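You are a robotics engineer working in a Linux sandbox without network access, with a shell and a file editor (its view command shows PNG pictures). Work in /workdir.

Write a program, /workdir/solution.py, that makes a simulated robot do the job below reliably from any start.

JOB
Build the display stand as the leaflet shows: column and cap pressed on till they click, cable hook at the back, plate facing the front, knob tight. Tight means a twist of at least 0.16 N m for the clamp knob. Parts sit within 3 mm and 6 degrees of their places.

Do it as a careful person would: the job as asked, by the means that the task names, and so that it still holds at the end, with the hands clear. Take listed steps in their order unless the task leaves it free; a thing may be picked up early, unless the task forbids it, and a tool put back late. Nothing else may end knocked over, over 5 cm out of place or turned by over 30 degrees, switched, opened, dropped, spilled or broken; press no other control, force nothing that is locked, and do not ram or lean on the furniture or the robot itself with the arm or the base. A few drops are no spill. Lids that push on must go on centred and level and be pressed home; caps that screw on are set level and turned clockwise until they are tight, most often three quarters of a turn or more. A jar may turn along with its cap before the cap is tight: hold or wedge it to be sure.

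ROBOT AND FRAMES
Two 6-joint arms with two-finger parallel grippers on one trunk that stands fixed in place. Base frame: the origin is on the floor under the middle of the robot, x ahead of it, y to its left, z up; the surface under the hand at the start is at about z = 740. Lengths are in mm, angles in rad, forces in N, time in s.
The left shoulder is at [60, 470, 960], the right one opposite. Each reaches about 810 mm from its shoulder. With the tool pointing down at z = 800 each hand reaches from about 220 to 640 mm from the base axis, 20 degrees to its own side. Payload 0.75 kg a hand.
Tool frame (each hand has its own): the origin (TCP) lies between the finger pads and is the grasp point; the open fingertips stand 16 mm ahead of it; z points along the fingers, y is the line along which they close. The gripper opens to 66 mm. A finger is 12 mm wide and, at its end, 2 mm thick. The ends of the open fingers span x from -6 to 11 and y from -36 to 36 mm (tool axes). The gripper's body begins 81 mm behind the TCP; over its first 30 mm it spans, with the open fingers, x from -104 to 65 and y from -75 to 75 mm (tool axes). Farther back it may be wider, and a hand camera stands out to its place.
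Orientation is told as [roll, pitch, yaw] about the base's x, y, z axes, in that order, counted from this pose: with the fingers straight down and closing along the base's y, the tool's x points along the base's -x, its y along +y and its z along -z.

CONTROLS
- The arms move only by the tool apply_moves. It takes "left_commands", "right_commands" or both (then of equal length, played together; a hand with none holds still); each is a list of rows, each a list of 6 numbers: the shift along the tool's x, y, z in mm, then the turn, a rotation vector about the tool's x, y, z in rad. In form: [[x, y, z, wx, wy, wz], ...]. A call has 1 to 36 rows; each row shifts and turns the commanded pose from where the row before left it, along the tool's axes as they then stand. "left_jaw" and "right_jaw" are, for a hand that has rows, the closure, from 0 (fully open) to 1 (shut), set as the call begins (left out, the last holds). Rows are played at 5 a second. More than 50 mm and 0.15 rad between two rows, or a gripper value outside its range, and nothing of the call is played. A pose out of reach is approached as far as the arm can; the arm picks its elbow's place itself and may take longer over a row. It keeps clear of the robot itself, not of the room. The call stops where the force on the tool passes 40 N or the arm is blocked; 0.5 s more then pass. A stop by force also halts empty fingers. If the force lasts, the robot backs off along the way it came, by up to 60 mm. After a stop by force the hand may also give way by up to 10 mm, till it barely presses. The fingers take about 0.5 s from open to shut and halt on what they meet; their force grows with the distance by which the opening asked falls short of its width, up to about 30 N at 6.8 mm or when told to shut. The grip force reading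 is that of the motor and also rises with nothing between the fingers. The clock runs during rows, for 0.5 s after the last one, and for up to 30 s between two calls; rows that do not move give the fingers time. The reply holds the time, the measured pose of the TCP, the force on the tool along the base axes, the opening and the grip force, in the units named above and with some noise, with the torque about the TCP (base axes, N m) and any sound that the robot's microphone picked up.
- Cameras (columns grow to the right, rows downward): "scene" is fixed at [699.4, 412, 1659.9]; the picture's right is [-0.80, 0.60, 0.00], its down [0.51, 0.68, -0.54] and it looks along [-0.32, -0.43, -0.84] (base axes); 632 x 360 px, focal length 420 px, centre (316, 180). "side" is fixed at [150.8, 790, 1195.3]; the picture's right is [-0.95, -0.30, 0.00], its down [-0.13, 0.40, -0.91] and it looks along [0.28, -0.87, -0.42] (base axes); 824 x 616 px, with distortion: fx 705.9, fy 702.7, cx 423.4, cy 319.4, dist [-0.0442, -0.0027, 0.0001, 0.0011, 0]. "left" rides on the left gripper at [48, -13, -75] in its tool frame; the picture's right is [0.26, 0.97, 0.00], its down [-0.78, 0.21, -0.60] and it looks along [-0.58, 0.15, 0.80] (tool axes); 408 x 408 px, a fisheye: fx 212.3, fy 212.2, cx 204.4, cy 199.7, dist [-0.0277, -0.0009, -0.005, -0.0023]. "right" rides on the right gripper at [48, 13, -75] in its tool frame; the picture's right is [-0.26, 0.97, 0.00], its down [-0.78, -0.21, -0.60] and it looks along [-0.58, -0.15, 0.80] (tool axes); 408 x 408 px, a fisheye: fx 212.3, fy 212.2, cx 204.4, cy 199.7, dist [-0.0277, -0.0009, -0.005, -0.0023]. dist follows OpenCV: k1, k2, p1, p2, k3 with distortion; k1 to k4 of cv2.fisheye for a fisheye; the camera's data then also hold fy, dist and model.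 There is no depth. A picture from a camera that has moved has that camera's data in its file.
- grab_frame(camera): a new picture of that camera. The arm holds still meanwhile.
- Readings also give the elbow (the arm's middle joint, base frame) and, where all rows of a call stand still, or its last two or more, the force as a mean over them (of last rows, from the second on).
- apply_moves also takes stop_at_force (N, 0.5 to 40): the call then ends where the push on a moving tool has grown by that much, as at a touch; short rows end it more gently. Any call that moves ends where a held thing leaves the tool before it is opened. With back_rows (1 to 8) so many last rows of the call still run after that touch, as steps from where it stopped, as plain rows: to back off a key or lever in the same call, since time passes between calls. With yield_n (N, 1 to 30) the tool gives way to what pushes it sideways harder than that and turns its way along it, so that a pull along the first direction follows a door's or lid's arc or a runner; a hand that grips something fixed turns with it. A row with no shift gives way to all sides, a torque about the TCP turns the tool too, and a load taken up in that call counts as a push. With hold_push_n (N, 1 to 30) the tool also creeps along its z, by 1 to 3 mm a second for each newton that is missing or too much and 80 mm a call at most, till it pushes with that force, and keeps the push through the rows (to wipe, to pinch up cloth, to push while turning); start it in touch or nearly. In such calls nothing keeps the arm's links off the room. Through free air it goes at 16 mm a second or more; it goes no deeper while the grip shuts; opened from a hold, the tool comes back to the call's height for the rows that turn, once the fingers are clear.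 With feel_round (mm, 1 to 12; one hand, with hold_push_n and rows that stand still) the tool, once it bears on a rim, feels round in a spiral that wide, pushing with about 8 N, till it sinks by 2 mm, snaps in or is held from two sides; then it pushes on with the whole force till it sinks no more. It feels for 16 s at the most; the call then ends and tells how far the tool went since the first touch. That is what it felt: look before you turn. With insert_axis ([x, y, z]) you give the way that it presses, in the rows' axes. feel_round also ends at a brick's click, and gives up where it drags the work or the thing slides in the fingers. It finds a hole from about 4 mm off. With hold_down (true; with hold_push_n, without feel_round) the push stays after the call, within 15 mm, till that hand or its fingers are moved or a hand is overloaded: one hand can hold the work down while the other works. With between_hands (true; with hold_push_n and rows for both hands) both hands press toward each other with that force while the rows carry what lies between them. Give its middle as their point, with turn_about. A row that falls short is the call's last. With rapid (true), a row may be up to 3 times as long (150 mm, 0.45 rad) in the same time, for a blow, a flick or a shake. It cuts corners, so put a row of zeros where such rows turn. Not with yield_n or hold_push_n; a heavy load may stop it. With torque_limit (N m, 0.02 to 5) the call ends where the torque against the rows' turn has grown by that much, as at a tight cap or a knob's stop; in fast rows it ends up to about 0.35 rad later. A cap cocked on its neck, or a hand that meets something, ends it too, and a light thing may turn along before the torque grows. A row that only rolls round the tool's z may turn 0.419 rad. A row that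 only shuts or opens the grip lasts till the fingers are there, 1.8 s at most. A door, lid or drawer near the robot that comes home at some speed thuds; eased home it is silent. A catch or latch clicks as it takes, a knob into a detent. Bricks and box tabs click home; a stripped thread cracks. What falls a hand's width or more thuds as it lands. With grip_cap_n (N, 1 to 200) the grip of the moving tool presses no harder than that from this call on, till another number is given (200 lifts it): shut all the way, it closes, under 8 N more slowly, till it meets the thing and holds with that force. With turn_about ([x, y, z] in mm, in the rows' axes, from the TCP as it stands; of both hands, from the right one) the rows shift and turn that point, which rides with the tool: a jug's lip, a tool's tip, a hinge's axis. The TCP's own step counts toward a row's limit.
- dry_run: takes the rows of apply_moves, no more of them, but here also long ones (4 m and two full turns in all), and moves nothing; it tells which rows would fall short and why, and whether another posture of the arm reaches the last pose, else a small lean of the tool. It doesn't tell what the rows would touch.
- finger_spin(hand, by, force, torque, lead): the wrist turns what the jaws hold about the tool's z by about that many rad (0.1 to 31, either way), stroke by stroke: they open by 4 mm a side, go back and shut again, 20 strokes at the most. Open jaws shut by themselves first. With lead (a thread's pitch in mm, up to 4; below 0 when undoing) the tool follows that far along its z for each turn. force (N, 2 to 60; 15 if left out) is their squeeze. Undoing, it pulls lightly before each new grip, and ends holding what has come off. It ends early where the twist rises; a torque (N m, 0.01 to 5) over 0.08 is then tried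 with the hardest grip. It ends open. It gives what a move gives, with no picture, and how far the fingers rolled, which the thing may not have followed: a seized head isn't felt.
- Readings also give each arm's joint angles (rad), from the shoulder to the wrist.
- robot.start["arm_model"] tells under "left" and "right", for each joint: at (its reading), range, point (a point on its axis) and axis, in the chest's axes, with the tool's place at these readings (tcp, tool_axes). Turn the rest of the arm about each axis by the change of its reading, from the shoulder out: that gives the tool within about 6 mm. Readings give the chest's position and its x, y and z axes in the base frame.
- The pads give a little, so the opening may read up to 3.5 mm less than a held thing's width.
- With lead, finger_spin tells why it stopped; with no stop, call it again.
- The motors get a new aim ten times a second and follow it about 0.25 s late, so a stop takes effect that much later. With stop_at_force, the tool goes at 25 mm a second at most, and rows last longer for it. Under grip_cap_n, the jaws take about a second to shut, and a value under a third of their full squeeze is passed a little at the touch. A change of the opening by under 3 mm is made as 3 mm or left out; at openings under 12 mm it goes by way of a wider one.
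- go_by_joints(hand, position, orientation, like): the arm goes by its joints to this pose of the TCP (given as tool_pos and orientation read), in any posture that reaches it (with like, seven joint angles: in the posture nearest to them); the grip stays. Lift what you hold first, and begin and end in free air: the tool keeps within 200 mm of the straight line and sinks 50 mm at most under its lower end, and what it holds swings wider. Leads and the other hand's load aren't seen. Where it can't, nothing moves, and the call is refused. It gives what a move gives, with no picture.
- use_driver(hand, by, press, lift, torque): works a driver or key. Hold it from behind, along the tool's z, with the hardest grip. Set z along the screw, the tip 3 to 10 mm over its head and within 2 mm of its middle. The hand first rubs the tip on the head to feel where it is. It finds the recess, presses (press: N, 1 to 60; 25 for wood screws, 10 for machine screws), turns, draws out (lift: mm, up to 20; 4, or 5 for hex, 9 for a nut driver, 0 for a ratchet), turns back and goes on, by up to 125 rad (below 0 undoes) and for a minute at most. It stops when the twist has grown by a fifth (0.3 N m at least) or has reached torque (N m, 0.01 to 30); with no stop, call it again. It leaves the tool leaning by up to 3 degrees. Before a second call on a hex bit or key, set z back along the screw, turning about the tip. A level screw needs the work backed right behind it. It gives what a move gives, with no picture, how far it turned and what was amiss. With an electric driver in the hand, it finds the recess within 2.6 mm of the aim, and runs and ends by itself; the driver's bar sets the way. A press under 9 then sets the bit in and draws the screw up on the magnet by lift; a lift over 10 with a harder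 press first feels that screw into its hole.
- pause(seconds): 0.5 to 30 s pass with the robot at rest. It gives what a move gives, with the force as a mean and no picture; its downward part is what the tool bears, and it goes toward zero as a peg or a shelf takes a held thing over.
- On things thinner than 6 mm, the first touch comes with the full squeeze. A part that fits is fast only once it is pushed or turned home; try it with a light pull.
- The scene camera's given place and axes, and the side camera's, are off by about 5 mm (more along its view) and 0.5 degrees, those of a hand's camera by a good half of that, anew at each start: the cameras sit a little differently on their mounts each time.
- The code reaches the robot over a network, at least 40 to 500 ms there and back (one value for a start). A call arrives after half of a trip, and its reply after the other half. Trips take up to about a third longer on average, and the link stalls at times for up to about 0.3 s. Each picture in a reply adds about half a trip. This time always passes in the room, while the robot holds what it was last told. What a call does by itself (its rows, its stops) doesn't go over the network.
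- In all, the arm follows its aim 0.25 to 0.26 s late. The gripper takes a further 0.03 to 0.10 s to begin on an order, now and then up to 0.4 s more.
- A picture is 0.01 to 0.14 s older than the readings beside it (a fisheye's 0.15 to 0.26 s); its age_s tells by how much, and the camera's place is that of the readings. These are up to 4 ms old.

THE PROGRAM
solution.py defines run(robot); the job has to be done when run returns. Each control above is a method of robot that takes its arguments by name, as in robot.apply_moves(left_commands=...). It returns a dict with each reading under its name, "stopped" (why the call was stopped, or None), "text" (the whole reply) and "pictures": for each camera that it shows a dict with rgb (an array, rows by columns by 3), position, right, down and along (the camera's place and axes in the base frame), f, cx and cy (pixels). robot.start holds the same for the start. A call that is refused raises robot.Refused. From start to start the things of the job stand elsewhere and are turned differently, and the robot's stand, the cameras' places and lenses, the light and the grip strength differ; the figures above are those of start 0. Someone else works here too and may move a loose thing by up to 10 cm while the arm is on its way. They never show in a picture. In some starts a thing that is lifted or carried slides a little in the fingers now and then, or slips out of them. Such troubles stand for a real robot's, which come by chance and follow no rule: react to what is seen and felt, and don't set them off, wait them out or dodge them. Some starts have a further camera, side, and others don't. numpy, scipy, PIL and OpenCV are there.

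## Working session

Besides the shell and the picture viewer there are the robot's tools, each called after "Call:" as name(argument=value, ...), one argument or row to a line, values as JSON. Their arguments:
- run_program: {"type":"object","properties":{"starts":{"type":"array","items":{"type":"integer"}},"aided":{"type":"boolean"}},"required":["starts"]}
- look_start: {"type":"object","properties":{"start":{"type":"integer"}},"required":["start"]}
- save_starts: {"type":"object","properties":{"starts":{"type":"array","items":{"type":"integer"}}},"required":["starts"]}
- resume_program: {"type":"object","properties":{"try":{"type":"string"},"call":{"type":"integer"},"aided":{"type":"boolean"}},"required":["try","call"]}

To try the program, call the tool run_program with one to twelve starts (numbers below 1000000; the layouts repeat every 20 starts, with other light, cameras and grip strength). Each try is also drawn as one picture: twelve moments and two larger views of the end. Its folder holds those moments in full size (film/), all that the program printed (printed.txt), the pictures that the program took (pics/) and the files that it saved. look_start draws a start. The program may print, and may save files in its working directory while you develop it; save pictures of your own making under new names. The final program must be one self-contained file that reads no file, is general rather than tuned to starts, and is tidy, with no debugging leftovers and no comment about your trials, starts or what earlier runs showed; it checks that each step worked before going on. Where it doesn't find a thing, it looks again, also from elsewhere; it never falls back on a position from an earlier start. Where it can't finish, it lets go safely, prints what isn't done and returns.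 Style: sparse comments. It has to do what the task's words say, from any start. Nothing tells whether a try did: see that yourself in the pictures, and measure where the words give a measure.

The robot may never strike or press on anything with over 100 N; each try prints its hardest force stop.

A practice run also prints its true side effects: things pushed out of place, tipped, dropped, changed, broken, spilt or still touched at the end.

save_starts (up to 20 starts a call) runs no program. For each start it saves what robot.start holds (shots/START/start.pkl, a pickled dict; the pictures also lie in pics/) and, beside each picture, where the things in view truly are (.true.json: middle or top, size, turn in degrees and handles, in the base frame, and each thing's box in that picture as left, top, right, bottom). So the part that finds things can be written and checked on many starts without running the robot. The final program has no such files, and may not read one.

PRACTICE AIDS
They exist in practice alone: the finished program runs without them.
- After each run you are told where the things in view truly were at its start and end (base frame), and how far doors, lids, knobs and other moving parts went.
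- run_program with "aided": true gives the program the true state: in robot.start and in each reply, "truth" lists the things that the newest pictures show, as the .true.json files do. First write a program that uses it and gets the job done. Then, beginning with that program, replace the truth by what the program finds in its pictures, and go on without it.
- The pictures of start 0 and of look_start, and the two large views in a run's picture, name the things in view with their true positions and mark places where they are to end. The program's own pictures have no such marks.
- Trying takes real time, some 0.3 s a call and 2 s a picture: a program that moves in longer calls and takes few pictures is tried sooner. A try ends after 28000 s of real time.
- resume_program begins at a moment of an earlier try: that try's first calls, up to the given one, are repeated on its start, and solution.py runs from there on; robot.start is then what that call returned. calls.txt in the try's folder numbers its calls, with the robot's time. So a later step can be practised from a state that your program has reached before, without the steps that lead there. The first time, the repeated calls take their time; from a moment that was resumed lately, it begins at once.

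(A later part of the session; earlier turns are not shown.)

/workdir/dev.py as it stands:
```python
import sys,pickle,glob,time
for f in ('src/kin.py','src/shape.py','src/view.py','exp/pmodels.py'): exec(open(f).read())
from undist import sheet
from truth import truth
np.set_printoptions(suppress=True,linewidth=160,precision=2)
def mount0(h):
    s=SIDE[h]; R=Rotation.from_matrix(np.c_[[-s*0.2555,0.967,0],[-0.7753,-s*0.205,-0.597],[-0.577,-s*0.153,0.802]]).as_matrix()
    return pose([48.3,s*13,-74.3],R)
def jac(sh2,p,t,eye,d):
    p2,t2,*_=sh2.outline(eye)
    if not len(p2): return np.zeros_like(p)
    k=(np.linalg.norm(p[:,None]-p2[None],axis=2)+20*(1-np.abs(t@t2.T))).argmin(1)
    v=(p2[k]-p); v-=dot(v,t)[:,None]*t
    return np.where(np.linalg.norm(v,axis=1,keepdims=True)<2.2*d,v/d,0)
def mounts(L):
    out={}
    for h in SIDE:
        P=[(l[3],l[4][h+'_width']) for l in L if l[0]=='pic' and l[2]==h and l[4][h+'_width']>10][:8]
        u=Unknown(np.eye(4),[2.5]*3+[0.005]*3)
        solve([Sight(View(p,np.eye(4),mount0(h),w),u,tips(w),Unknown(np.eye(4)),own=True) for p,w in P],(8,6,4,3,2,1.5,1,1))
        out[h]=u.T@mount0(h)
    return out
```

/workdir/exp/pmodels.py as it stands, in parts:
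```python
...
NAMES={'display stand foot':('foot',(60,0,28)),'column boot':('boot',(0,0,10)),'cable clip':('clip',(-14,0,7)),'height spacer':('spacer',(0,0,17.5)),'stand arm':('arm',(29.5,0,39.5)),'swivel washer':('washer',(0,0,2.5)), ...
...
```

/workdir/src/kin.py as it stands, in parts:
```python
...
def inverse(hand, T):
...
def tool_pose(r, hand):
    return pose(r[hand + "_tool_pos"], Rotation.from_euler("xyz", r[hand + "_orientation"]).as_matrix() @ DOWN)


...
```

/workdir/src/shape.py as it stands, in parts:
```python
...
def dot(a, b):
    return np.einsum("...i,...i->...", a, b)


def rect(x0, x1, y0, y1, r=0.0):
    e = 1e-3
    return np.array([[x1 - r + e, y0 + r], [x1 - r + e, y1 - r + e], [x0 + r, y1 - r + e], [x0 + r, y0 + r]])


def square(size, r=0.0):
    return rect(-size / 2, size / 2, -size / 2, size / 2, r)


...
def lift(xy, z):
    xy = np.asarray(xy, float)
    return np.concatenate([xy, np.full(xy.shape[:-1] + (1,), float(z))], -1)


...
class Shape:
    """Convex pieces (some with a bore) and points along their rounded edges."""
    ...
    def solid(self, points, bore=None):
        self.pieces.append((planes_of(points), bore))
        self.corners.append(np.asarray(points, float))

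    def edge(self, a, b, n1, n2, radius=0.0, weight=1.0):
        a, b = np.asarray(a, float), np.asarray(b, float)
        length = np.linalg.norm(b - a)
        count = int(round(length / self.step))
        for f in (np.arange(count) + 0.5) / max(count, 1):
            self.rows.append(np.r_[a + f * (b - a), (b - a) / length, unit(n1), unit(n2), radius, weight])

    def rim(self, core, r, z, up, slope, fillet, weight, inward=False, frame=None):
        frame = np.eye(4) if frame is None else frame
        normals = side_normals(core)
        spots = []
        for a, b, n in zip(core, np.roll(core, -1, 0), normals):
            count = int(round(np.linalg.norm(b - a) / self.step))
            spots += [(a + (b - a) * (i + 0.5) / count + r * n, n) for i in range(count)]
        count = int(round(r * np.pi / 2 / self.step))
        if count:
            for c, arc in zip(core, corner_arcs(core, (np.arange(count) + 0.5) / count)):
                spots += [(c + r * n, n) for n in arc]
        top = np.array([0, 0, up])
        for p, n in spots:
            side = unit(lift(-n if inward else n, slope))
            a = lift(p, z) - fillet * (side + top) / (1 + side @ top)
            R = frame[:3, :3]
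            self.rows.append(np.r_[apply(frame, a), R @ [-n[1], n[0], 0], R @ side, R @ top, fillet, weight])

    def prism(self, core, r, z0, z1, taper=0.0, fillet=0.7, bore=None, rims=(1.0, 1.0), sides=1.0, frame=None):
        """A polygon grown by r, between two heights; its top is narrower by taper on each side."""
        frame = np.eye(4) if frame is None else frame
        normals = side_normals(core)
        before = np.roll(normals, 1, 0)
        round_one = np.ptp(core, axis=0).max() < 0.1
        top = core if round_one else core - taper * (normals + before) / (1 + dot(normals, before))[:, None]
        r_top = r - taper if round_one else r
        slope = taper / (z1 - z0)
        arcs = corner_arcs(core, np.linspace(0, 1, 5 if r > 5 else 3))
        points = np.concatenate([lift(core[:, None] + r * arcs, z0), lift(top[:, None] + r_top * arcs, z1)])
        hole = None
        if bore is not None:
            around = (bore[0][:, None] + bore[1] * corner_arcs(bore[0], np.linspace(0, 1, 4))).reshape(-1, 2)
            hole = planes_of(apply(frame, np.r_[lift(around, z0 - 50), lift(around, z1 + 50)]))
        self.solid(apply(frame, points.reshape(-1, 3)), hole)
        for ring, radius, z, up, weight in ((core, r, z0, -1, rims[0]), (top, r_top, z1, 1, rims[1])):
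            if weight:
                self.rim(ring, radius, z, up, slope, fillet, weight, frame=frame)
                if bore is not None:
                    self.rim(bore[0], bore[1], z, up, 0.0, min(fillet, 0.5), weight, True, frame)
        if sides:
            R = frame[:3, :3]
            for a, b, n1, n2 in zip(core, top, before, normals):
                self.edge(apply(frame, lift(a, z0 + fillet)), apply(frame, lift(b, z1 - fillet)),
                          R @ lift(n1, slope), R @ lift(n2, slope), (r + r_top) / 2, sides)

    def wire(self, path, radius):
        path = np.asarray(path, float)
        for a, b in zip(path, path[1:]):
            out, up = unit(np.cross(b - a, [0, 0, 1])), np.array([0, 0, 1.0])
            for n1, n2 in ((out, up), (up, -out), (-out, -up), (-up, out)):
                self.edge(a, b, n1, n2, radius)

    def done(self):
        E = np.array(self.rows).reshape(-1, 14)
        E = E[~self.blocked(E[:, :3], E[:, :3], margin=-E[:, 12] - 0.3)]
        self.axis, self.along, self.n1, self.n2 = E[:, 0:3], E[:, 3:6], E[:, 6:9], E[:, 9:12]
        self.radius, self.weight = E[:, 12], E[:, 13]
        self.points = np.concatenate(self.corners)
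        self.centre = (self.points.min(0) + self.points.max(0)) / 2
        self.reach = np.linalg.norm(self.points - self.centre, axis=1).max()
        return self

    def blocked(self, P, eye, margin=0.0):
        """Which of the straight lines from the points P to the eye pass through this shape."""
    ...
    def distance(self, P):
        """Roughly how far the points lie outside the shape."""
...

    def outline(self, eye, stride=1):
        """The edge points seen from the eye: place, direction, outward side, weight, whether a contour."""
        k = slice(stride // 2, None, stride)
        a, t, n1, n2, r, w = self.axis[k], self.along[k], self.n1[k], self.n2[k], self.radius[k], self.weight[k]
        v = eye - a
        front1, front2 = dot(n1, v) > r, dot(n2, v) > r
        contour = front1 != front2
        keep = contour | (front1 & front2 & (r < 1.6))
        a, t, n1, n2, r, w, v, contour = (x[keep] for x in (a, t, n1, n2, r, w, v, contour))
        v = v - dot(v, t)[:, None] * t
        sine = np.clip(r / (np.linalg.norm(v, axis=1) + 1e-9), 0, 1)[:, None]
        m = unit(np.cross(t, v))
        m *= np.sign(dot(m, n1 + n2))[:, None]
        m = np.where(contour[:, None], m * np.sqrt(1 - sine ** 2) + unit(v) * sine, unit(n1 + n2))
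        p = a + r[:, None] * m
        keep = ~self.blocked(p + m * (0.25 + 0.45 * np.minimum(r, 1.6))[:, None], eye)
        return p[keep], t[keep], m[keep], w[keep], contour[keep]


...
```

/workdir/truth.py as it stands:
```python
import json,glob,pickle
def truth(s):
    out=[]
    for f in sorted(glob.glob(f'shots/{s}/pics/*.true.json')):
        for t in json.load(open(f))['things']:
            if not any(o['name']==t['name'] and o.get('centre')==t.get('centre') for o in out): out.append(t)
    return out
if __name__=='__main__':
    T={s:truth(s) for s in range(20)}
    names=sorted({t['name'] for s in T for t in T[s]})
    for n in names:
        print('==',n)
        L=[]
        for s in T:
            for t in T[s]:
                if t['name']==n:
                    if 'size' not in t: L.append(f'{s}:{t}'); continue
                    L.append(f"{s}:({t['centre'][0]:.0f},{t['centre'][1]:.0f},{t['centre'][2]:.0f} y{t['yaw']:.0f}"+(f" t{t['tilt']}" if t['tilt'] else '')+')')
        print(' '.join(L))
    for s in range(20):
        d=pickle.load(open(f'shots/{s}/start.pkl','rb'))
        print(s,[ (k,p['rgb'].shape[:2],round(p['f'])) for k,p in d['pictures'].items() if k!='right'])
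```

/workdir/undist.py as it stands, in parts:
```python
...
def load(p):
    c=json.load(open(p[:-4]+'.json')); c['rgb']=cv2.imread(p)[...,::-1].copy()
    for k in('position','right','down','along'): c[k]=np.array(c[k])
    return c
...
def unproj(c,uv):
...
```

View /workdir/pics/a.png

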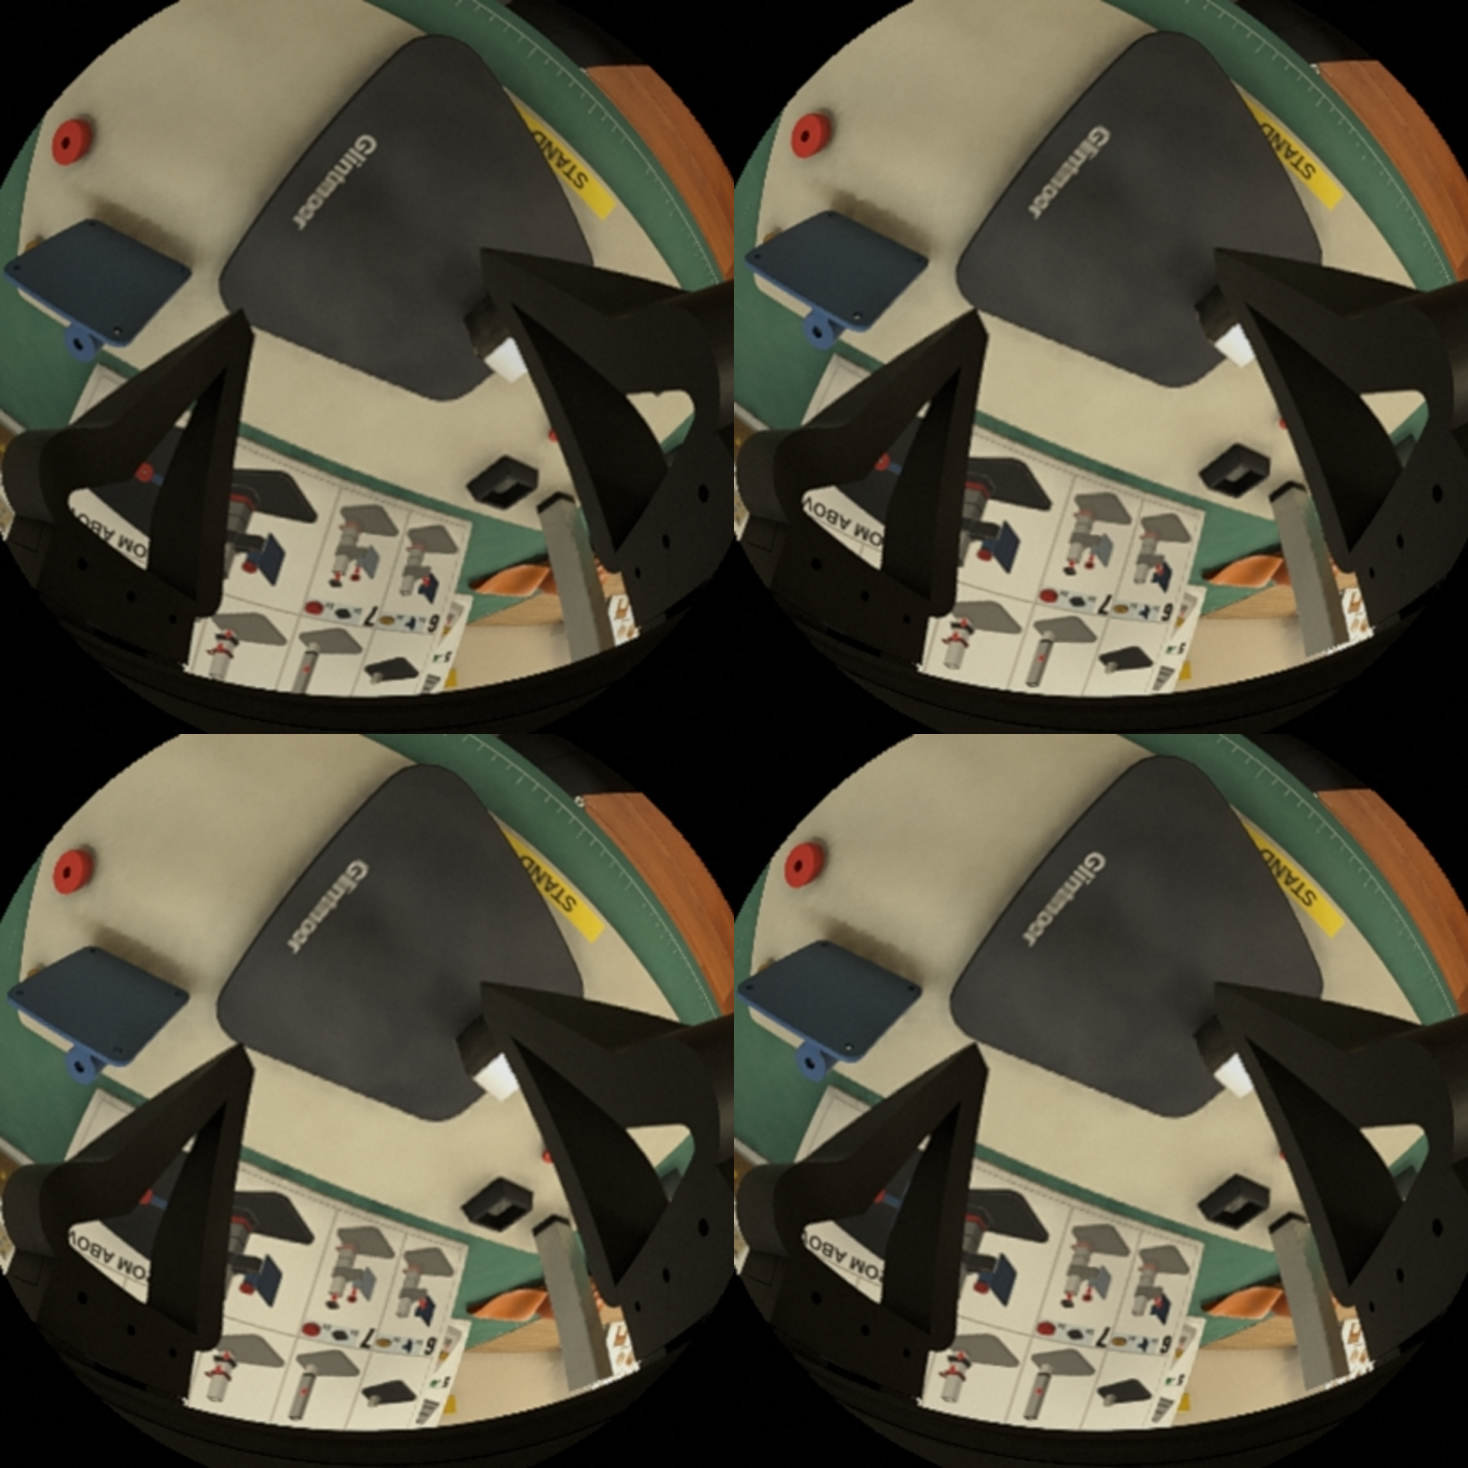

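```bash
cd /workdir && cat > t8.py <<'E'
exec(open('dev.py').read())
from undist import load,unproj
c=load('start0/pics/000_side.png')
for uv in ((628,205),(585,430),(555,560),(690,228)):
    d=unproj(c,uv); print(uv,c['position']+d*(833-c['position'][2])/d[2])
c=load('start0/pics/000_scene.png')
for uv in ((258,20),(632,318),(500,215)):
    d=unproj(c,uv); print(uv,c['position']+d*(833-c['position'][2])/d[2])
out=pickle.load(open('runs/006_start7/log.pkl','rb'))
np.set_printoptions(precision=1)
for h,tag,C,r in out:
    if h=='left' and (tag in('dither','go','pause','down','up') or tag in('j0','j1','j4')):
        T=tool_pose(r,h); print(tag,(inverse(h,T)-inverse(h,C))*1000,T[:3,3]-C[:3,3],r[h+'_force'])
print(pickle.load(open('shots/0/start.pkl','rb'))['arm_model']['left'])
for s in range(20):
    t=truth(s); b=[x for x in t if 'board' in x['name']][0]
    print(s,[(x['name'][:14],list(np.subtract(x['centre'],b['centre'])[:2]),x['yaw']) for x in t if x['name'] not in NAMES])
E
python3 t8.py
```

```text
(628, 205) [ 178.19 -580.16  833.  ]
(585, 430) [175.26 225.66 833.  ]
(555, 560) [178.1  398.91 833.  ]
(690, 228) [  69.07 -460.43  833.  ]
(258, 20) [ 179.16 -581.23  833.  ]
(632, 318) [ 85.87 610.6  833.  ]
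(500, 215) [113.94 310.28 833.  ]
go [-3.  -3.4 -4.6  1.3  3.4  7.4] [1.1 0.7 3.1] [-0.4, -0.9, 1.7]
pause [-2.5 -2.7 -2.6  0.8  0.8  2.6] [1.  0.5 2.2] [0.4, -0.6, 1.9]
pause [-1.6 -2.1 -1.5 -1.6 -0.1  4.4] [1.  0.5 1.6] [1.5, -1.0, 0.8]
pause [-2.2 -1.6 -0.6  0.6 -0.1  2.2] [0.8 0.6 1. ] [-0.4, -0.6, 0.7]
dither [-0.5  2.9 -0.5 -1.4  1.2 -1.6] [ 0.4  0.3 -1.3] [1.2, -0.8, 1.2]
dither [0.5 2.2 2.8 0.1 2.4 0.9] [-0.8  0.6 -2.2] [-0.5, 0.8, -0.7]
dither [ 1.6  4.4 -2.5 -0.4  5.6  2.8] [-0.7 -0.2 -1.6] [-0.2, -0.4, 0.2]
dither [1.6 4.  3.6 0.7 2.8 2. ] [-1.4  0.3 -3.4] [-0.6, -0.5, -0.4]
dither [0.1 4.9 0.7 0.6 3.7 1.4] [-0.5  0.4 -2.9] [-0.6, -0.2, -1.0]
dither [-2.8  3.1 -0.4  0.5  0.4 -1.6] [ 1.1  0.7 -1.4] [1.0, -0.7, -0.5]
down [-1.4 -5.6 -4.2 -2.   3.  -0.5] [1.  0.5 4.1] [0.0, -1.1, 1.3]
up [-1.5  2.5 11.5 -5.2 -1.8  6.6] [ 0.   2.7 -5.1] [-1.3, 0.9, -2.4]
down [-1.  -6.6  0.7 -2.6 -0.7  1.5] [0.6 0.8 3.1] [2.2, -0.7, 1.2]
up [-1.4  2.6 10.6 -3.2 -1.7  5.8] [-0.2  2.3 -4.9] [-1.5, 2.5, -1.8]
j0 [-3.8  2.7  5.6  0.   6.4  5.7] [ 0.   3.1 -3.7] [-1.1, 2.3, -1.1]
j0 [-3.8  3.5  2.8 -2.5  1.8  3.6] [ 1.4  2.1 -2.8] [0.5, -1.0, -0.2]
j0 [-3.3  4.   2.2 -0.3  1.3  2.3] [ 1.   1.5 -2.8] [0.3, 0.0, -0.5]
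j0 [-4.   3.2  3.4 -0.8 -1.1  1.8] [ 1.4  1.7 -2.7] [0.1, -1.1, -0.6]
j0 [-6.7  3.2  2.9  1.5  0.7  2.2] [ 2.   2.4 -2.7] [0.2, -0.6, -0.3]
j0 [-3.1  4.5  0.5 -1.3  6.   2.7] [ 0.8  2.  -2.7] [-0.9, 1.1, -1.4]
j0 [ 1.2  3.7  1.3 -0.8  5.8  0.9] [-1.   0.7 -2.6] [-0.8, 1.4, -0.7]
j0 [ 2.9  4.3 -0.2  2.3  7.9 -1.6] [-2.2 -0.1 -2.5] [-1.3, 2.3, -1.4]
j0 [ 4.8  2.5  1.9  3.9  3.8 -4.2] [-3.  -1.1 -2.2] [-0.4, -2.0, 0.1]
j0 [ 6.2  2.9  1.5  3.5 -2.4 -2.6] [-2.7 -2.6 -1.9] [1.8, -2.3, 0.1]
j0 [ 6.3  2.3  3.4 -0.4 -2.5 -1.9] [-2.5 -1.8 -2.2] [0.1, -1.3, -0.7]
j0 [ 5.6  2.4  2.6 -0.2 -1.8 -2.7] [-2.2 -1.7 -2. ] [0.0, -1.2, 0.3]
j1 [ 5.1 -2.3  2.6  1.4  5.8 -3.9] [-3.2 -0.3 -0.1] [-0.7, 2.2, -2.0]
j1 [ 6.2 -5.6  1.5 -1.5  4.   0.1] [-2.9 -0.7  2.1] [-1.3, 2.3, 1.1]
j1 [ 5.7 -9.8  1.5 -1.1 -1.2 -0.5] [-2.3 -1.3  4.5] [-1.1, 0.5, 1.7]
j1 [ 4.5 -8.2  2.   1.5  0.2 -1.2] [-2.5 -0.9  3.3] [-2.5, 1.7, 0.6]
j1 [ 3.3 -6.7  0.1  3.8  2.3 -2.9] [-2.3 -0.9  3.1] [-2.1, 2.0, 0.1]
j1 [ 3.5 -9.2  1.7  3.4  0.3 -0.3] [-2.4 -0.9  3.9] [-0.5, 0.2, 0.1]
j1 [ 3.2 -5.3  2.1  3.5 -0.1 -0.6] [-2.2 -0.9  1.8] [-1.2, 2.0, -0.8]
j1 [ 3.3 -0.6  1.1  2.5  0.6 -0.2] [-1.9 -1.  -0.2] [0.5, -0.3, -0.3]
j1 [ 3.6  2.1  3.3  1.6 -2.3  0.5] [-1.7 -1.2 -2.1] [0.6, -0.8, 0.5]
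j1 [3.6 6.3 2.  1.7 5.3 0.4] [-2.3 -0.4 -4.1] [-0.8, 0.1, -0.1]
j1 [ 3.3  9.5  2.9  2.5  0.7 -0.2] [-1.8 -1.  -5.8] [-0.1, -0.1, -1.2]
j1 [ 4.  14.1  1.2  1.   4.3  0.9] [-1.9 -1.  -7.7] [1.5, -3.4, 0.0]
j4 [ 1.8  7.5  0.7  0.1 -4.8  0.5] [-0.1 -1.5 -3.7] [1.7, -2.5, 0.4]
j4 [ 1.7  7.3  0.7 -0.7  4.3  0.6] [-0.9  0.1 -4.1] [-0.5, 0.4, -0.4]
j4 [ 1.7  7.2  0.4 -0.7  0.6  0.6] [-0.4 -0.6 -3.7] [-0.1, -1.6, -0.1]
j4 [ 0.8  7.3  0.   1.6 -3.8 -1.2] [ 0.1 -1.3 -3.4] [1.6, -3.5, 1.1]
j4 [ 1.4  7.5 -0.5  0.5  5.5 -0.3] [-0.9 -0.  -3.8] [-0.4, -0.3, -1.4]
j4 [ 1.4  7.5 -0.8  0.6  1.8 -0.3] [-0.5 -0.6 -3.5] [-0.2, -1.7, -0.9]
j4 [ 1.3  7.2 -0.4  0.6  5.7 -0.5] [-0.9  0.1 -3.7] [0.2, -1.7, -0.8]
j4 [ 1.2  7.3 -0.9  0.6  7.  -0.5] [-1.   0.2 -3.6] [0.4, -0.2, -0.8]
j4 [ 1.1  7.5 -0.9  0.6  4.4 -0.6] [-0.6 -0.2 -3.6] [1.2, -0.3, 0.0]
j4 [ 0.9  7.3 -1.4  0.9  3.7 -0.9] [-0.5 -0.3 -3.4] [1.9, -1.8, 0.6]
j4 [ 1.2  6.5 -0.2  0.1  5.4 -0.3] [-0.9  0.2 -3.5] [-0.2, -0.7, 0.3]
j4 [ 1.4  6.3  0.3  0.   2.8 -0. ] [-0.7 -0.2 -3.4] [1.4, -2.3, -0.3]
{'at': [0.88418, 0.17733, 0.00017, 1.37776, 0.00105, 1.60727, 0.88069], 'range': [[-3.05433, 3.05433], [-1.81514, 1.22173], [0.0, 0.0], [0.03491, 3.10669], [-3.05433, 3.05433], [-1.8326, 2.19911], [-3.05433, 3.05433]], 'point': [[60.0, 470.0, -48.1], [60.0, 470.0, 0.0], [60.0, 470.0, 0.0], [130.7, 383.8, 284.8], [257.5, 229.1, 288.0], [320.9, 151.8, 289.5], [319.4, 153.4, 184.8]], 'axis': [[0.0, 0.0, -1.0], [0.7734, 0.6339, 0.0], [0.0, 0.0, 0.0], [0.7734, 0.6339, 0.0], [-0.6339, 0.7733, -0.0158], [0.7734, 0.6339, -0.001], [0.0139, -0.0154, 0.9998]], 'slides': [False, False, False, False, False, False, False], 'tcp': [318.2, 154.8, 89.8], 'tool_axes': [[-0.9999, 0.0026, 0.0131], [0.0028, 0.9999, 0.0154], [-0.0131, 0.0154, -0.9998]]}
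0 [('display stand ', [np.float64(270.0), np.float64(0.0)], -90.0)]
1 []
2 [('display stand ', [np.float64(270.0), np.float64(0.0)], -90.0)]
3 [('display stand ', [np.float64(274.0), np.float64(-9.0)], -90.0)]
4 [('display stand ', [np.float64(270.0), np.float64(3.0)], -90.0)]
5 [('display stand ', [np.float64(272.0), np.float64(-12.0)], -90.0)]Traceback (most recent call last):
  File "/workdir/t8.py", line 17, in <module>
    print(s,[(x['name'][:14],list(np.subtract(x['centre'],b['centre'])[:2]),x['yaw']) for x in t if x['name'] not in NAMES])
                                                                            ~^^^^^^^
KeyError: 'yaw'
```

```bash
cd /workdir && mkdir -p old && cp -r src old/src0 && cp dev.py old/dev0.py && mv t[1-8].py old/ && rm -f sets.pkl && cat > src/head.py <<'E'
"""Builds the display stand with two arms, guided by the cameras on their hands."""
import itertools

import cv2
import numpy as np
from scipy import ndimage
from scipy.spatial import ConvexHull
from scipy.spatial.transform import Rotation

TABLE, BOARD_TOP = 740.0, 748.0
UP = np.array([0.0, 0.0, 1.0])
DOWN = np.diag([-1.0, 1.0, -1.0])


class Trouble(Exception):
    """A step did not work out as planned."""


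E
cat > src/geo.py <<'E'
# Geometry

def unit(v):
    v = np.asarray(v, float)
    return v / (np.linalg.norm(v, axis=-1, keepdims=True) + 1e-12)


def norm(v):
    return np.linalg.norm(v, axis=-1)


def dot(a, b):
    return np.einsum("...i,...i->...", a, b)


def wrap(a, period=2 * np.pi):
    return (a + period / 2) % period - period / 2


def about(axis, angle):
    i, j = (axis + 1) % 3, (axis + 2) % 3
    R = np.zeros(np.shape(angle) + (3, 3))
    R[..., axis, axis] = 1
    R[..., i, i] = R[..., j, j] = np.cos(angle)
    R[..., j, i], R[..., i, j] = np.sin(angle), -np.sin(angle)
    return R


def rx(angle):
    return about(0, angle)


def ry(angle):
    return about(1, angle)


def rz(angle):
    return about(2, angle)


def rotvec(w):
    return Rotation.from_rotvec(np.array(w, float)).as_matrix()


def pose(p=(0, 0, 0), R=np.eye(3)):
    T = np.zeros(np.broadcast_shapes(np.shape(p)[:-1], R.shape[:-2]) + (4, 4))
    T[..., :3, :3], T[..., :3, 3], T[..., 3, 3] = R, p, 1
    return T


def inv(T):
    R = np.swapaxes(T[..., :3, :3], -1, -2)
    return pose(-(R @ T[..., :3, 3:])[..., 0], R)


def apply(T, P):
    shift = T[..., :3, 3] if np.ndim(P) == 1 else T[..., None, :3, 3]
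    return np.asarray(P, float) @ np.swapaxes(T[..., :3, :3], -1, -2) + shift


def difference(A, B):
    D = inv(A) @ B
    return np.concatenate([D[..., :3, 3], Rotation.from_matrix(D[..., :3, :3]).as_rotvec()], -1)


def moved(T, d):
    return T @ pose(d[..., :3], rotvec(d[..., 3:]))


def raised(T, height):
    return pose(np.multiply.outer(height, UP)) @ T


def backed(T, distance):
    return T @ pose(np.multiply.outer(distance, -UP))


def adjoint(T):
    R = T[:3, :3]
    return np.block([[R, np.cross(T[:3, 3], R.T).T], [np.zeros((3, 3)), R]])


def heading(T):
    return np.arctan2(T[..., 1, 0], T[..., 0, 0])


def lean(T):
    return np.arccos(np.clip(T[..., 2, 2], -1, 1))


def aim(p, yaw=0.0, tilt=0.0):
    """A tool pose whose fingers point down, and by the tilt toward the yaw."""
    return pose(p, rz(yaw) @ ry(-np.asarray(tilt)) @ DOWN)


def line(A, B, step=8.0, turn=0.06):
    d = difference(A, B)
    count = int(max(norm(d[:3]) / step, norm(d[3:]) / turn)) + 1
    return moved(A, np.linspace(0, 1, count + 1)[1:, None] * d)


# Arm kinematics

UPPER, FORE, HAND, ELBOW_OFFSET = 305.9, 300.0, 199.7, 0.197
WRIST_TO_TOOL = np.array([[0.0, 0, 1], [0, 1, 0], [-1, 0, 0]])
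SIDE = {"left": -1.0, "right": 1.0}
LOWEST = np.array([-2.9, -1.7, ELBOW_OFFSET + 0.3, -2.9, -1.7, -2.93])
HIGHEST = np.array([2.9, 1.17, 2.85, 2.9, 2.1, 2.93])


def shoulder(hand):
    return np.array([60.0, -470.0 * SIDE[hand], 960.0])


def links(hand, q):
    """The poses of the forearm, at the elbow, and of the tool."""
    s = SIDE[hand]
    plane = rz(s * q[..., 0])
    elbow = shoulder(hand) + (plane @ ry(q[..., 1] + ELBOW_OFFSET))[..., 2] * UPPER
    fore = plane @ ry(q[..., 1] + q[..., 2] - np.pi / 2)
    R = fore @ rx(s * q[..., 3]) @ ry(q[..., 4]) @ rx(s * q[..., 5]) @ WRIST_TO_TOOL
    return pose(elbow, fore), pose(elbow + fore[..., 0] * FORE + R[..., 2] * HAND, R)


def forward(hand, q):
    return links(hand, q)[1]


def inverse(hand, T, near=None):
    """Joint angles for tool poses; out of reach, the elbow comes out straight."""
    s = SIDE[hand]
    w = T[..., :3, 3] - T[..., :3, 2] * HAND - shoulder(hand)
    d = norm(w).clip(20, UPPER + FORE - 1e-6)
    azimuth = np.arctan2(w[..., 1], w[..., 0])
    bend = np.pi - np.arccos((UPPER ** 2 + FORE ** 2 - d * d) / (2 * UPPER * FORE))
    rise = np.arcsin(unit(w)[..., 2]) + np.arccos((UPPER ** 2 + d * d - FORE ** 2) / (2 * UPPER * d))
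    M = np.swapaxes(rz(azimuth) @ ry(bend - rise), -1, -2) @ T[..., :3, :3] @ WRIST_TO_TOOL.T
    q = np.stack([s * azimuth, np.pi / 2 - ELBOW_OFFSET - rise, bend + ELBOW_OFFSET,
                  s * np.arctan2(M[..., 1, 0], -M[..., 2, 0]), np.arccos(np.clip(M[..., 0, 0], -1, 1)),
                  s * np.arctan2(M[..., 0, 1], M[..., 0, 2])], -1)
    flip = np.abs(q[..., 3]) > 2.2 if near is None else np.abs(q[..., 3] - near[..., 3]) > np.pi / 2
    return np.where(flip[..., None], wrap(q * [1, 1, 1, 1, -1, 1] + [0, 0, 0, np.pi, 0, np.pi]), q)


def strain(q):
    """A cost that grows toward a stretched arm or a straight wrist, and is infinite beyond the joints' range."""
    cost = 8 * np.clip(0.8 - q[..., 2], 0, None) ** 2 + 25 * np.clip(0.45 - np.abs(q[..., 4]), 0, None) ** 2
    cost = cost + 0.03 * (q[..., 3] ** 2 + q[..., 5] ** 2) + 0.3 * (q[..., 4] < 0)
    return np.where(((q > LOWEST) & (q < HIGHEST)).all(-1), cost, np.inf)


E
python3 - <<'E'
import re
s=open('/workdir/src/shape.py').read()
s=s[s.index('def rect('):]
s='# Shapes\n\n'+s+'\n\n'
s=s.replace('''    def done(self):
        E = np.array(self.rows).reshape(-1, 14)
        E = E[~self.blocked(E[:, :3], E[:, :3], margin=-E[:, 12] - 0.3)]
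''','''    def box(self, x0, x1, y0, y1, z0, z1):
        self.solid(list(itertools.product((x0, x1), (y0, y1), (z0, z1))))

    def done(self):
        E = np.array(self.rows).reshape(-1, 14)
        for side, other in ((E[:, 6:9], E[:, 9:12]), (E[:, 9:12], E[:, 6:9])):
            beside = E[:, :3] + side * (E[:, 12:13] + 0.4) - 0.4 * other
            E[self.distance(beside) < 0, 13] = 0
        E = E[E[:, 13] > 0]
''')
s=s.replace('''    def outline(self''','''    def skin(self, spacing):
        """Points spread over the surface."""
        spots = []
        for corners in self.corners:
            for a, b, c in corners[ConvexHull(corners).simplices]:
                n = int(max(norm(a - b), norm(b - c), norm(c - a)) / (0.6 * spacing)) + 1
                i, j = np.triu_indices(n + 1)
                spots.append(a + np.outer(i, b - a) / n + np.outer(j - i, c - a) / n)
        spots = np.concatenate([self.points] + spots)
        return spots[np.unique(np.floor(spots / spacing), axis=0, return_index=True)[1]]

    def outline(self''')
open('/workdir/src/shape.py','w').write(s)
E
cat > src/parts.py <<'E'
# The parts, in mm: each has its origin at the bottom of its bore or stub, and x toward the stand's front

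FOOT_TOP, STUB_TOP, COLUMN_LENGTH, STUD_X, STUD_TOP = 14.0, 56.0, 200.0, 70.0, 79.0
PLATE_PEG, WASHER_PEG = np.array([-90.0, 190.0]), np.array([-90.0, 285.0])


def disc(r):
    return square(2 * r, r), r


def sleeve(width, height, r=4.5, taper=0.0):
    s = Shape()
    s.prism(square(width, r), r, 0, height, taper=taper, bore=(square(37.5, 0.5), 0.5))
    return s


def make_shapes():
    s = {name: Shape() for name in ("column", "washer", "plate", "cap", "knob")}
    s["board"] = Shape(3.0)
    s["board"].prism(rect(-150.2, 150.2, -320.4, 320.4, 13), 13, -8, 0, fillet=1.0, rims=(0.3, 1), sides=0)
    s["foot"] = Shape(2.0)
    s["foot"].prism(np.array([[119.5, -78.3], [119.5, 78.3], [-9.4, 49.4], [-9.4, -49.4]]), 25.5, 0, FOOT_TOP,
                    fillet=3.0, rims=(0.4, 1))
    s["foot"].prism(square(28.7, 0.3), 0.3, FOOT_TOP, 48.2, fillet=0.1, rims=(0.5, 0))
    s["foot"].prism(square(28.7, 0.3), 0.3, 48.2, STUB_TOP, taper=1.75, fillet=0.1, rims=(0, 1))
    bore = square(29.3, 0.5), 0.5
    s["column"].prism(square(36, 4), 4, 0, COLUMN_LENGTH, fillet=0.3, bore=bore)
    s["column"].rim(square(36, 4), 4, 12, 1, 0, 0, 1, painted=True)
    s["boot"] = sleeve(56.4, 19.8, taper=5.0)
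    s["clip"] = sleeve(47, 14)
    s["clip"].wire(lift([[-23.5, -12], [-42, -12], [-47.4, -6.4], [-47.4, 6.4], [-42, 12], [-32, 12]], 7), 2.8)
    s["spacer"] = sleeve(45, 35, 4.2)
    s["arm"] = sleeve(49, 34.2)
    s["arm"].prism(rect(22, STUD_X, -13, 13, 0.1), 0.1, 0, 34.2, sides=0)
    s["arm"].prism(square(26, 13) + [STUD_X, 0], 13, 0, 34.2)
    s["arm"].prism(square(7.2, 3.6) + [STUD_X, 0], 3.6, 34.2, STUD_TOP, rims=(0, 1))
    s["washer"].prism(*disc(12.9), 0, 5, bore=disc(4.3))
    s["plate"].prism(*disc(12.9), 0, 26.2, bore=disc(4.1))
    s["plate"].prism(rect(7, 46, -7, 7, 0.5), 0.5, 0, 26.2, sides=0)
    s["plate"].prism(square(92, 9), 9, 45, 48.2, frame=pose([0, 0, 13.2], ry(np.pi / 2)), fillet=0.5)
    s["cap"].prism(square(27, 1), 1, 0, 6, rims=(0.5, 0))
    s["cap"].prism(square(37, 3.7), 3.7, 6, 18, fillet=2.0)
    s["knob"].prism(*disc(15.7), 5, 17, bore=disc(3.9))
    s["knob"].prism(*disc(9), 0, 5, bore=disc(3.9), rims=(0.3, 0), sides=0)
    return {name: shape.done() for name, shape in s.items()}


def make_finger():
    """One finger, with y counted from its gripping face."""
    s = Shape()
    s.solid([[7.6, 0, 16], [-1.1, 0, 15.4], [7.6, 1.5, 16], [-1.1, 1.5, 15.4], [10.1, 3.95, 12], [-25.1, 6.9, -52],
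             [19.5, 6, -40], [19.5, 26, -40], [-22, 7.5, -60], [-22, 26, -60], [20, 8, -60], [20, 26, -60]])
    s.solid([[x, y, z] for y in (7.5, 26.5) for x, z in ((19, -40), (26, -46), (29.5, -52), (28, -58), (19, -62))])
    s.box(-18, 21, 8, 26.5, -81, -60)
    return s.done()


def make_hand(side):
    s = Shape()
    for box in ((-22, 24, -75, 75, -100, -78), (36, 66, 13 * side - 15, 13 * side + 15, -98, -70),
                (-104, -58, -22, 22, -135, -92), (-60, -20, -15, 15, -135, -105),
                (-25, 30, -30, 30, -160, -100), (-25, 25, -25, 25, -220, -160)):
        s.box(*box)
    return s.done()


def finger_edges(width):
    s = Shape(1.0)
    s.corners = [FINGER.points]
    for side in (1, -1):
        for a, b, n1, n2, weight in (([7.6, 0.05, 16], [-1.1, 0, 15.4], [0, -1, 0], [0, 0, 1], 2),
                                     ([-1.75, 0.37, 12], [-25.1, 6.9, -52], [0, -1, 0.1], [-1, 0, 0.3], 1),
                                     ([10.1, 3.95, 12], [17.5, 20.1, -25], [1, 0, 0.2], [0, 1, 0.3], 1)):
            flip, shift = np.array([1, side, 1]), np.array([0, width / 2, 0])
            s.edge((a + shift) * flip, (b + shift) * flip, n1 * flip, n2 * flip, weight=weight)
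    return s.done()


def block(*box):
    s = Shape()
    s.box(*box)
    return s.done()


SHAPES = make_shapes()
FINGER = make_finger()


E
python3 - <<'E'
s=open('/workdir/src/shape.py').read()
s=s.replace("def rim(self, core, r, z, up, slope, fillet, weight, inward=False, frame=None):\n        frame = np.eye(4) if frame is None else frame\n","def rim(self, core, r, z, up, slope, fillet, weight, inward=False, frame=np.eye(4), painted=False):\n")
s=s.replace("""        top = np.array([0, 0, up])
        for p, n in spots:
            side = unit(lift(-n if inward else n, slope))
""","""        for p, n in spots:
            side = unit(lift(-n if inward else n, slope))
            top = unit(side + 0.05 * UP) if painted else up * UP
""")
s=s.replace("sides=1.0, frame=None):","sides=1.0, frame=np.eye(4)):").replace("""by taper on each side.\"\"\"
        frame = np.eye(4) if frame is None else frame
""","""by taper on each side.\"\"\"
""")
s=s.replace("""        for side, other in ((E[:, 6:9], E[:, 9:12]), (E[:, 9:12], E[:, 6:9])):
            beside = E[:, :3] + side * (E[:, 12:13] + 0.4) - 0.4 * other
            E[self.distance(beside) < 0, 13] = 0
        E = E[E[:, 13] > 0]
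""","""        n1, n2, r = E[:, 6:9], E[:, 9:12], E[:, 12:13]
        buried = [self.distance(E[:, :3] + a * (r + 0.4) - 0.3 * b) < 0 for a, b in ((n1, n2), (n2, n1))]
        E = E[~buried[0] & ~buried[1]]
""")
open('/workdir/src/shape.py','w').write(s)
E
cat > dev.py <<'E'
import sys,pickle,glob,time,os
exec(open('build.py').read())
exec(compile(source(os.environ.get('MODS','').split() or None),'program','exec'))
from undist import sheet
from truth import truth
exec(open('exp/util.py').read())
E
cat > build.py <<'E'
import os,sys
ORDER='head geo shape parts view belief arm room find plan job'.split()
def source(mods=None):
    return ''.join(open(f'/workdir/src/{m}.py').read() for m in (mods or ORDER) if os.path.exists(f'/workdir/src/{m}.py'))
if __name__=='__main__' and sys.argv[0].endswith('build.py'):
    s=source()+''.join('\n\n'+open(f'/workdir/exp/{e}.py').read() for e in sys.argv[1:])
    compile(s,'solution.py','exec'); open('/workdir/solution.py','w').write(s.rstrip()+'\n')
E
cat > exp/util.py <<'E'
import pickle,time
np.set_printoptions(suppress=True,linewidth=170,precision=2)
NAMES={'display stand foot':('foot',(55,0,28)),'column boot':('boot',(0,0,10)),'cable clip':('clip',(-14,0,7)),'height spacer':('spacer',(0,0,17.5)),'stand arm':('arm',(29.5,0,39.5)),'swivel washer':('washer',(0,0,2.5)),'mounting plate':('plate',(18,0,13)),'stand column':('column',(0,0,100)),'clamp knob':('knob',(0,0,8.5)),'column cap':('cap',(0,0,9)),'cream parts board':('board',(0,0,26))}
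def true_things(tl):
    out=[]
    for t in tl:
        if t['name'] not in NAMES: continue
        n,c=NAMES[t['name']]; R=rz(np.radians(t['yaw']-90))
        if n=='plate': R=R@ry(np.radians(3))
        T=pose(np.array(t['centre'])-R@c,R)
        if n not in('plate','washer') and not t['tilt']: T[2,3]=748 if n=='board' else t['foot_top_z'][0]
        out.append((n,T,t['tilt']))
    return out
E
mv src/view.py old/view_old.py; MODS="head geo shape parts" python3 -c "
exec(open('dev.py').read())
for n,s in SHAPES.items(): print(n,len(s.axis),len(s.pieces),[len(p[0]) for p in s.pieces],len(s.skin(6)))
print(len(FINGER.skin(5)),len(make_hand(1).skin(12)))
rng=np.random.default_rng(0); q=rng.uniform(LOWEST,HIGHEST,(2000,6)); q[:,1]=rng.uniform(-.3,.5,2000); q[:,2]=rng.uniform(.5,1.8,2000)
for h in SIDE: print(np.abs(inverse(h,forward(h,q),q)-q).max())
A=forward('left',q[0]); d=rng.normal(size=6)*1e-4; B=forward('left',q[1])
print(difference(A@B,moved(A,d)@B)*1e4, adjoint(inv(B))@d*1e4)
"
```

```text
column 968 1 [14] 888
washer 160 1 [22] 24
plate 718 3 [22, 14, 22] 702
cap 296 2 [14, 14] 188
knob 224 2 [22, 22] 84
board 1240 1 [22] 11526
foot 826 3 [22, 14, 14] 2228
boot 520 1 [14] 279
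clip 624 1 [14] 168
spacer 512 1 [14] 248
arm 870 4 [14, 14, 22, 14] 676
470 562
1.1335821170632698e-11
1.1335821170632698e-11
[ 2456.11  2046.15 -3261.43    -2.25     1.73    -0.61] [ 2456.33  2046.59 -3260.99    -2.25     1.73    -0.61]
```

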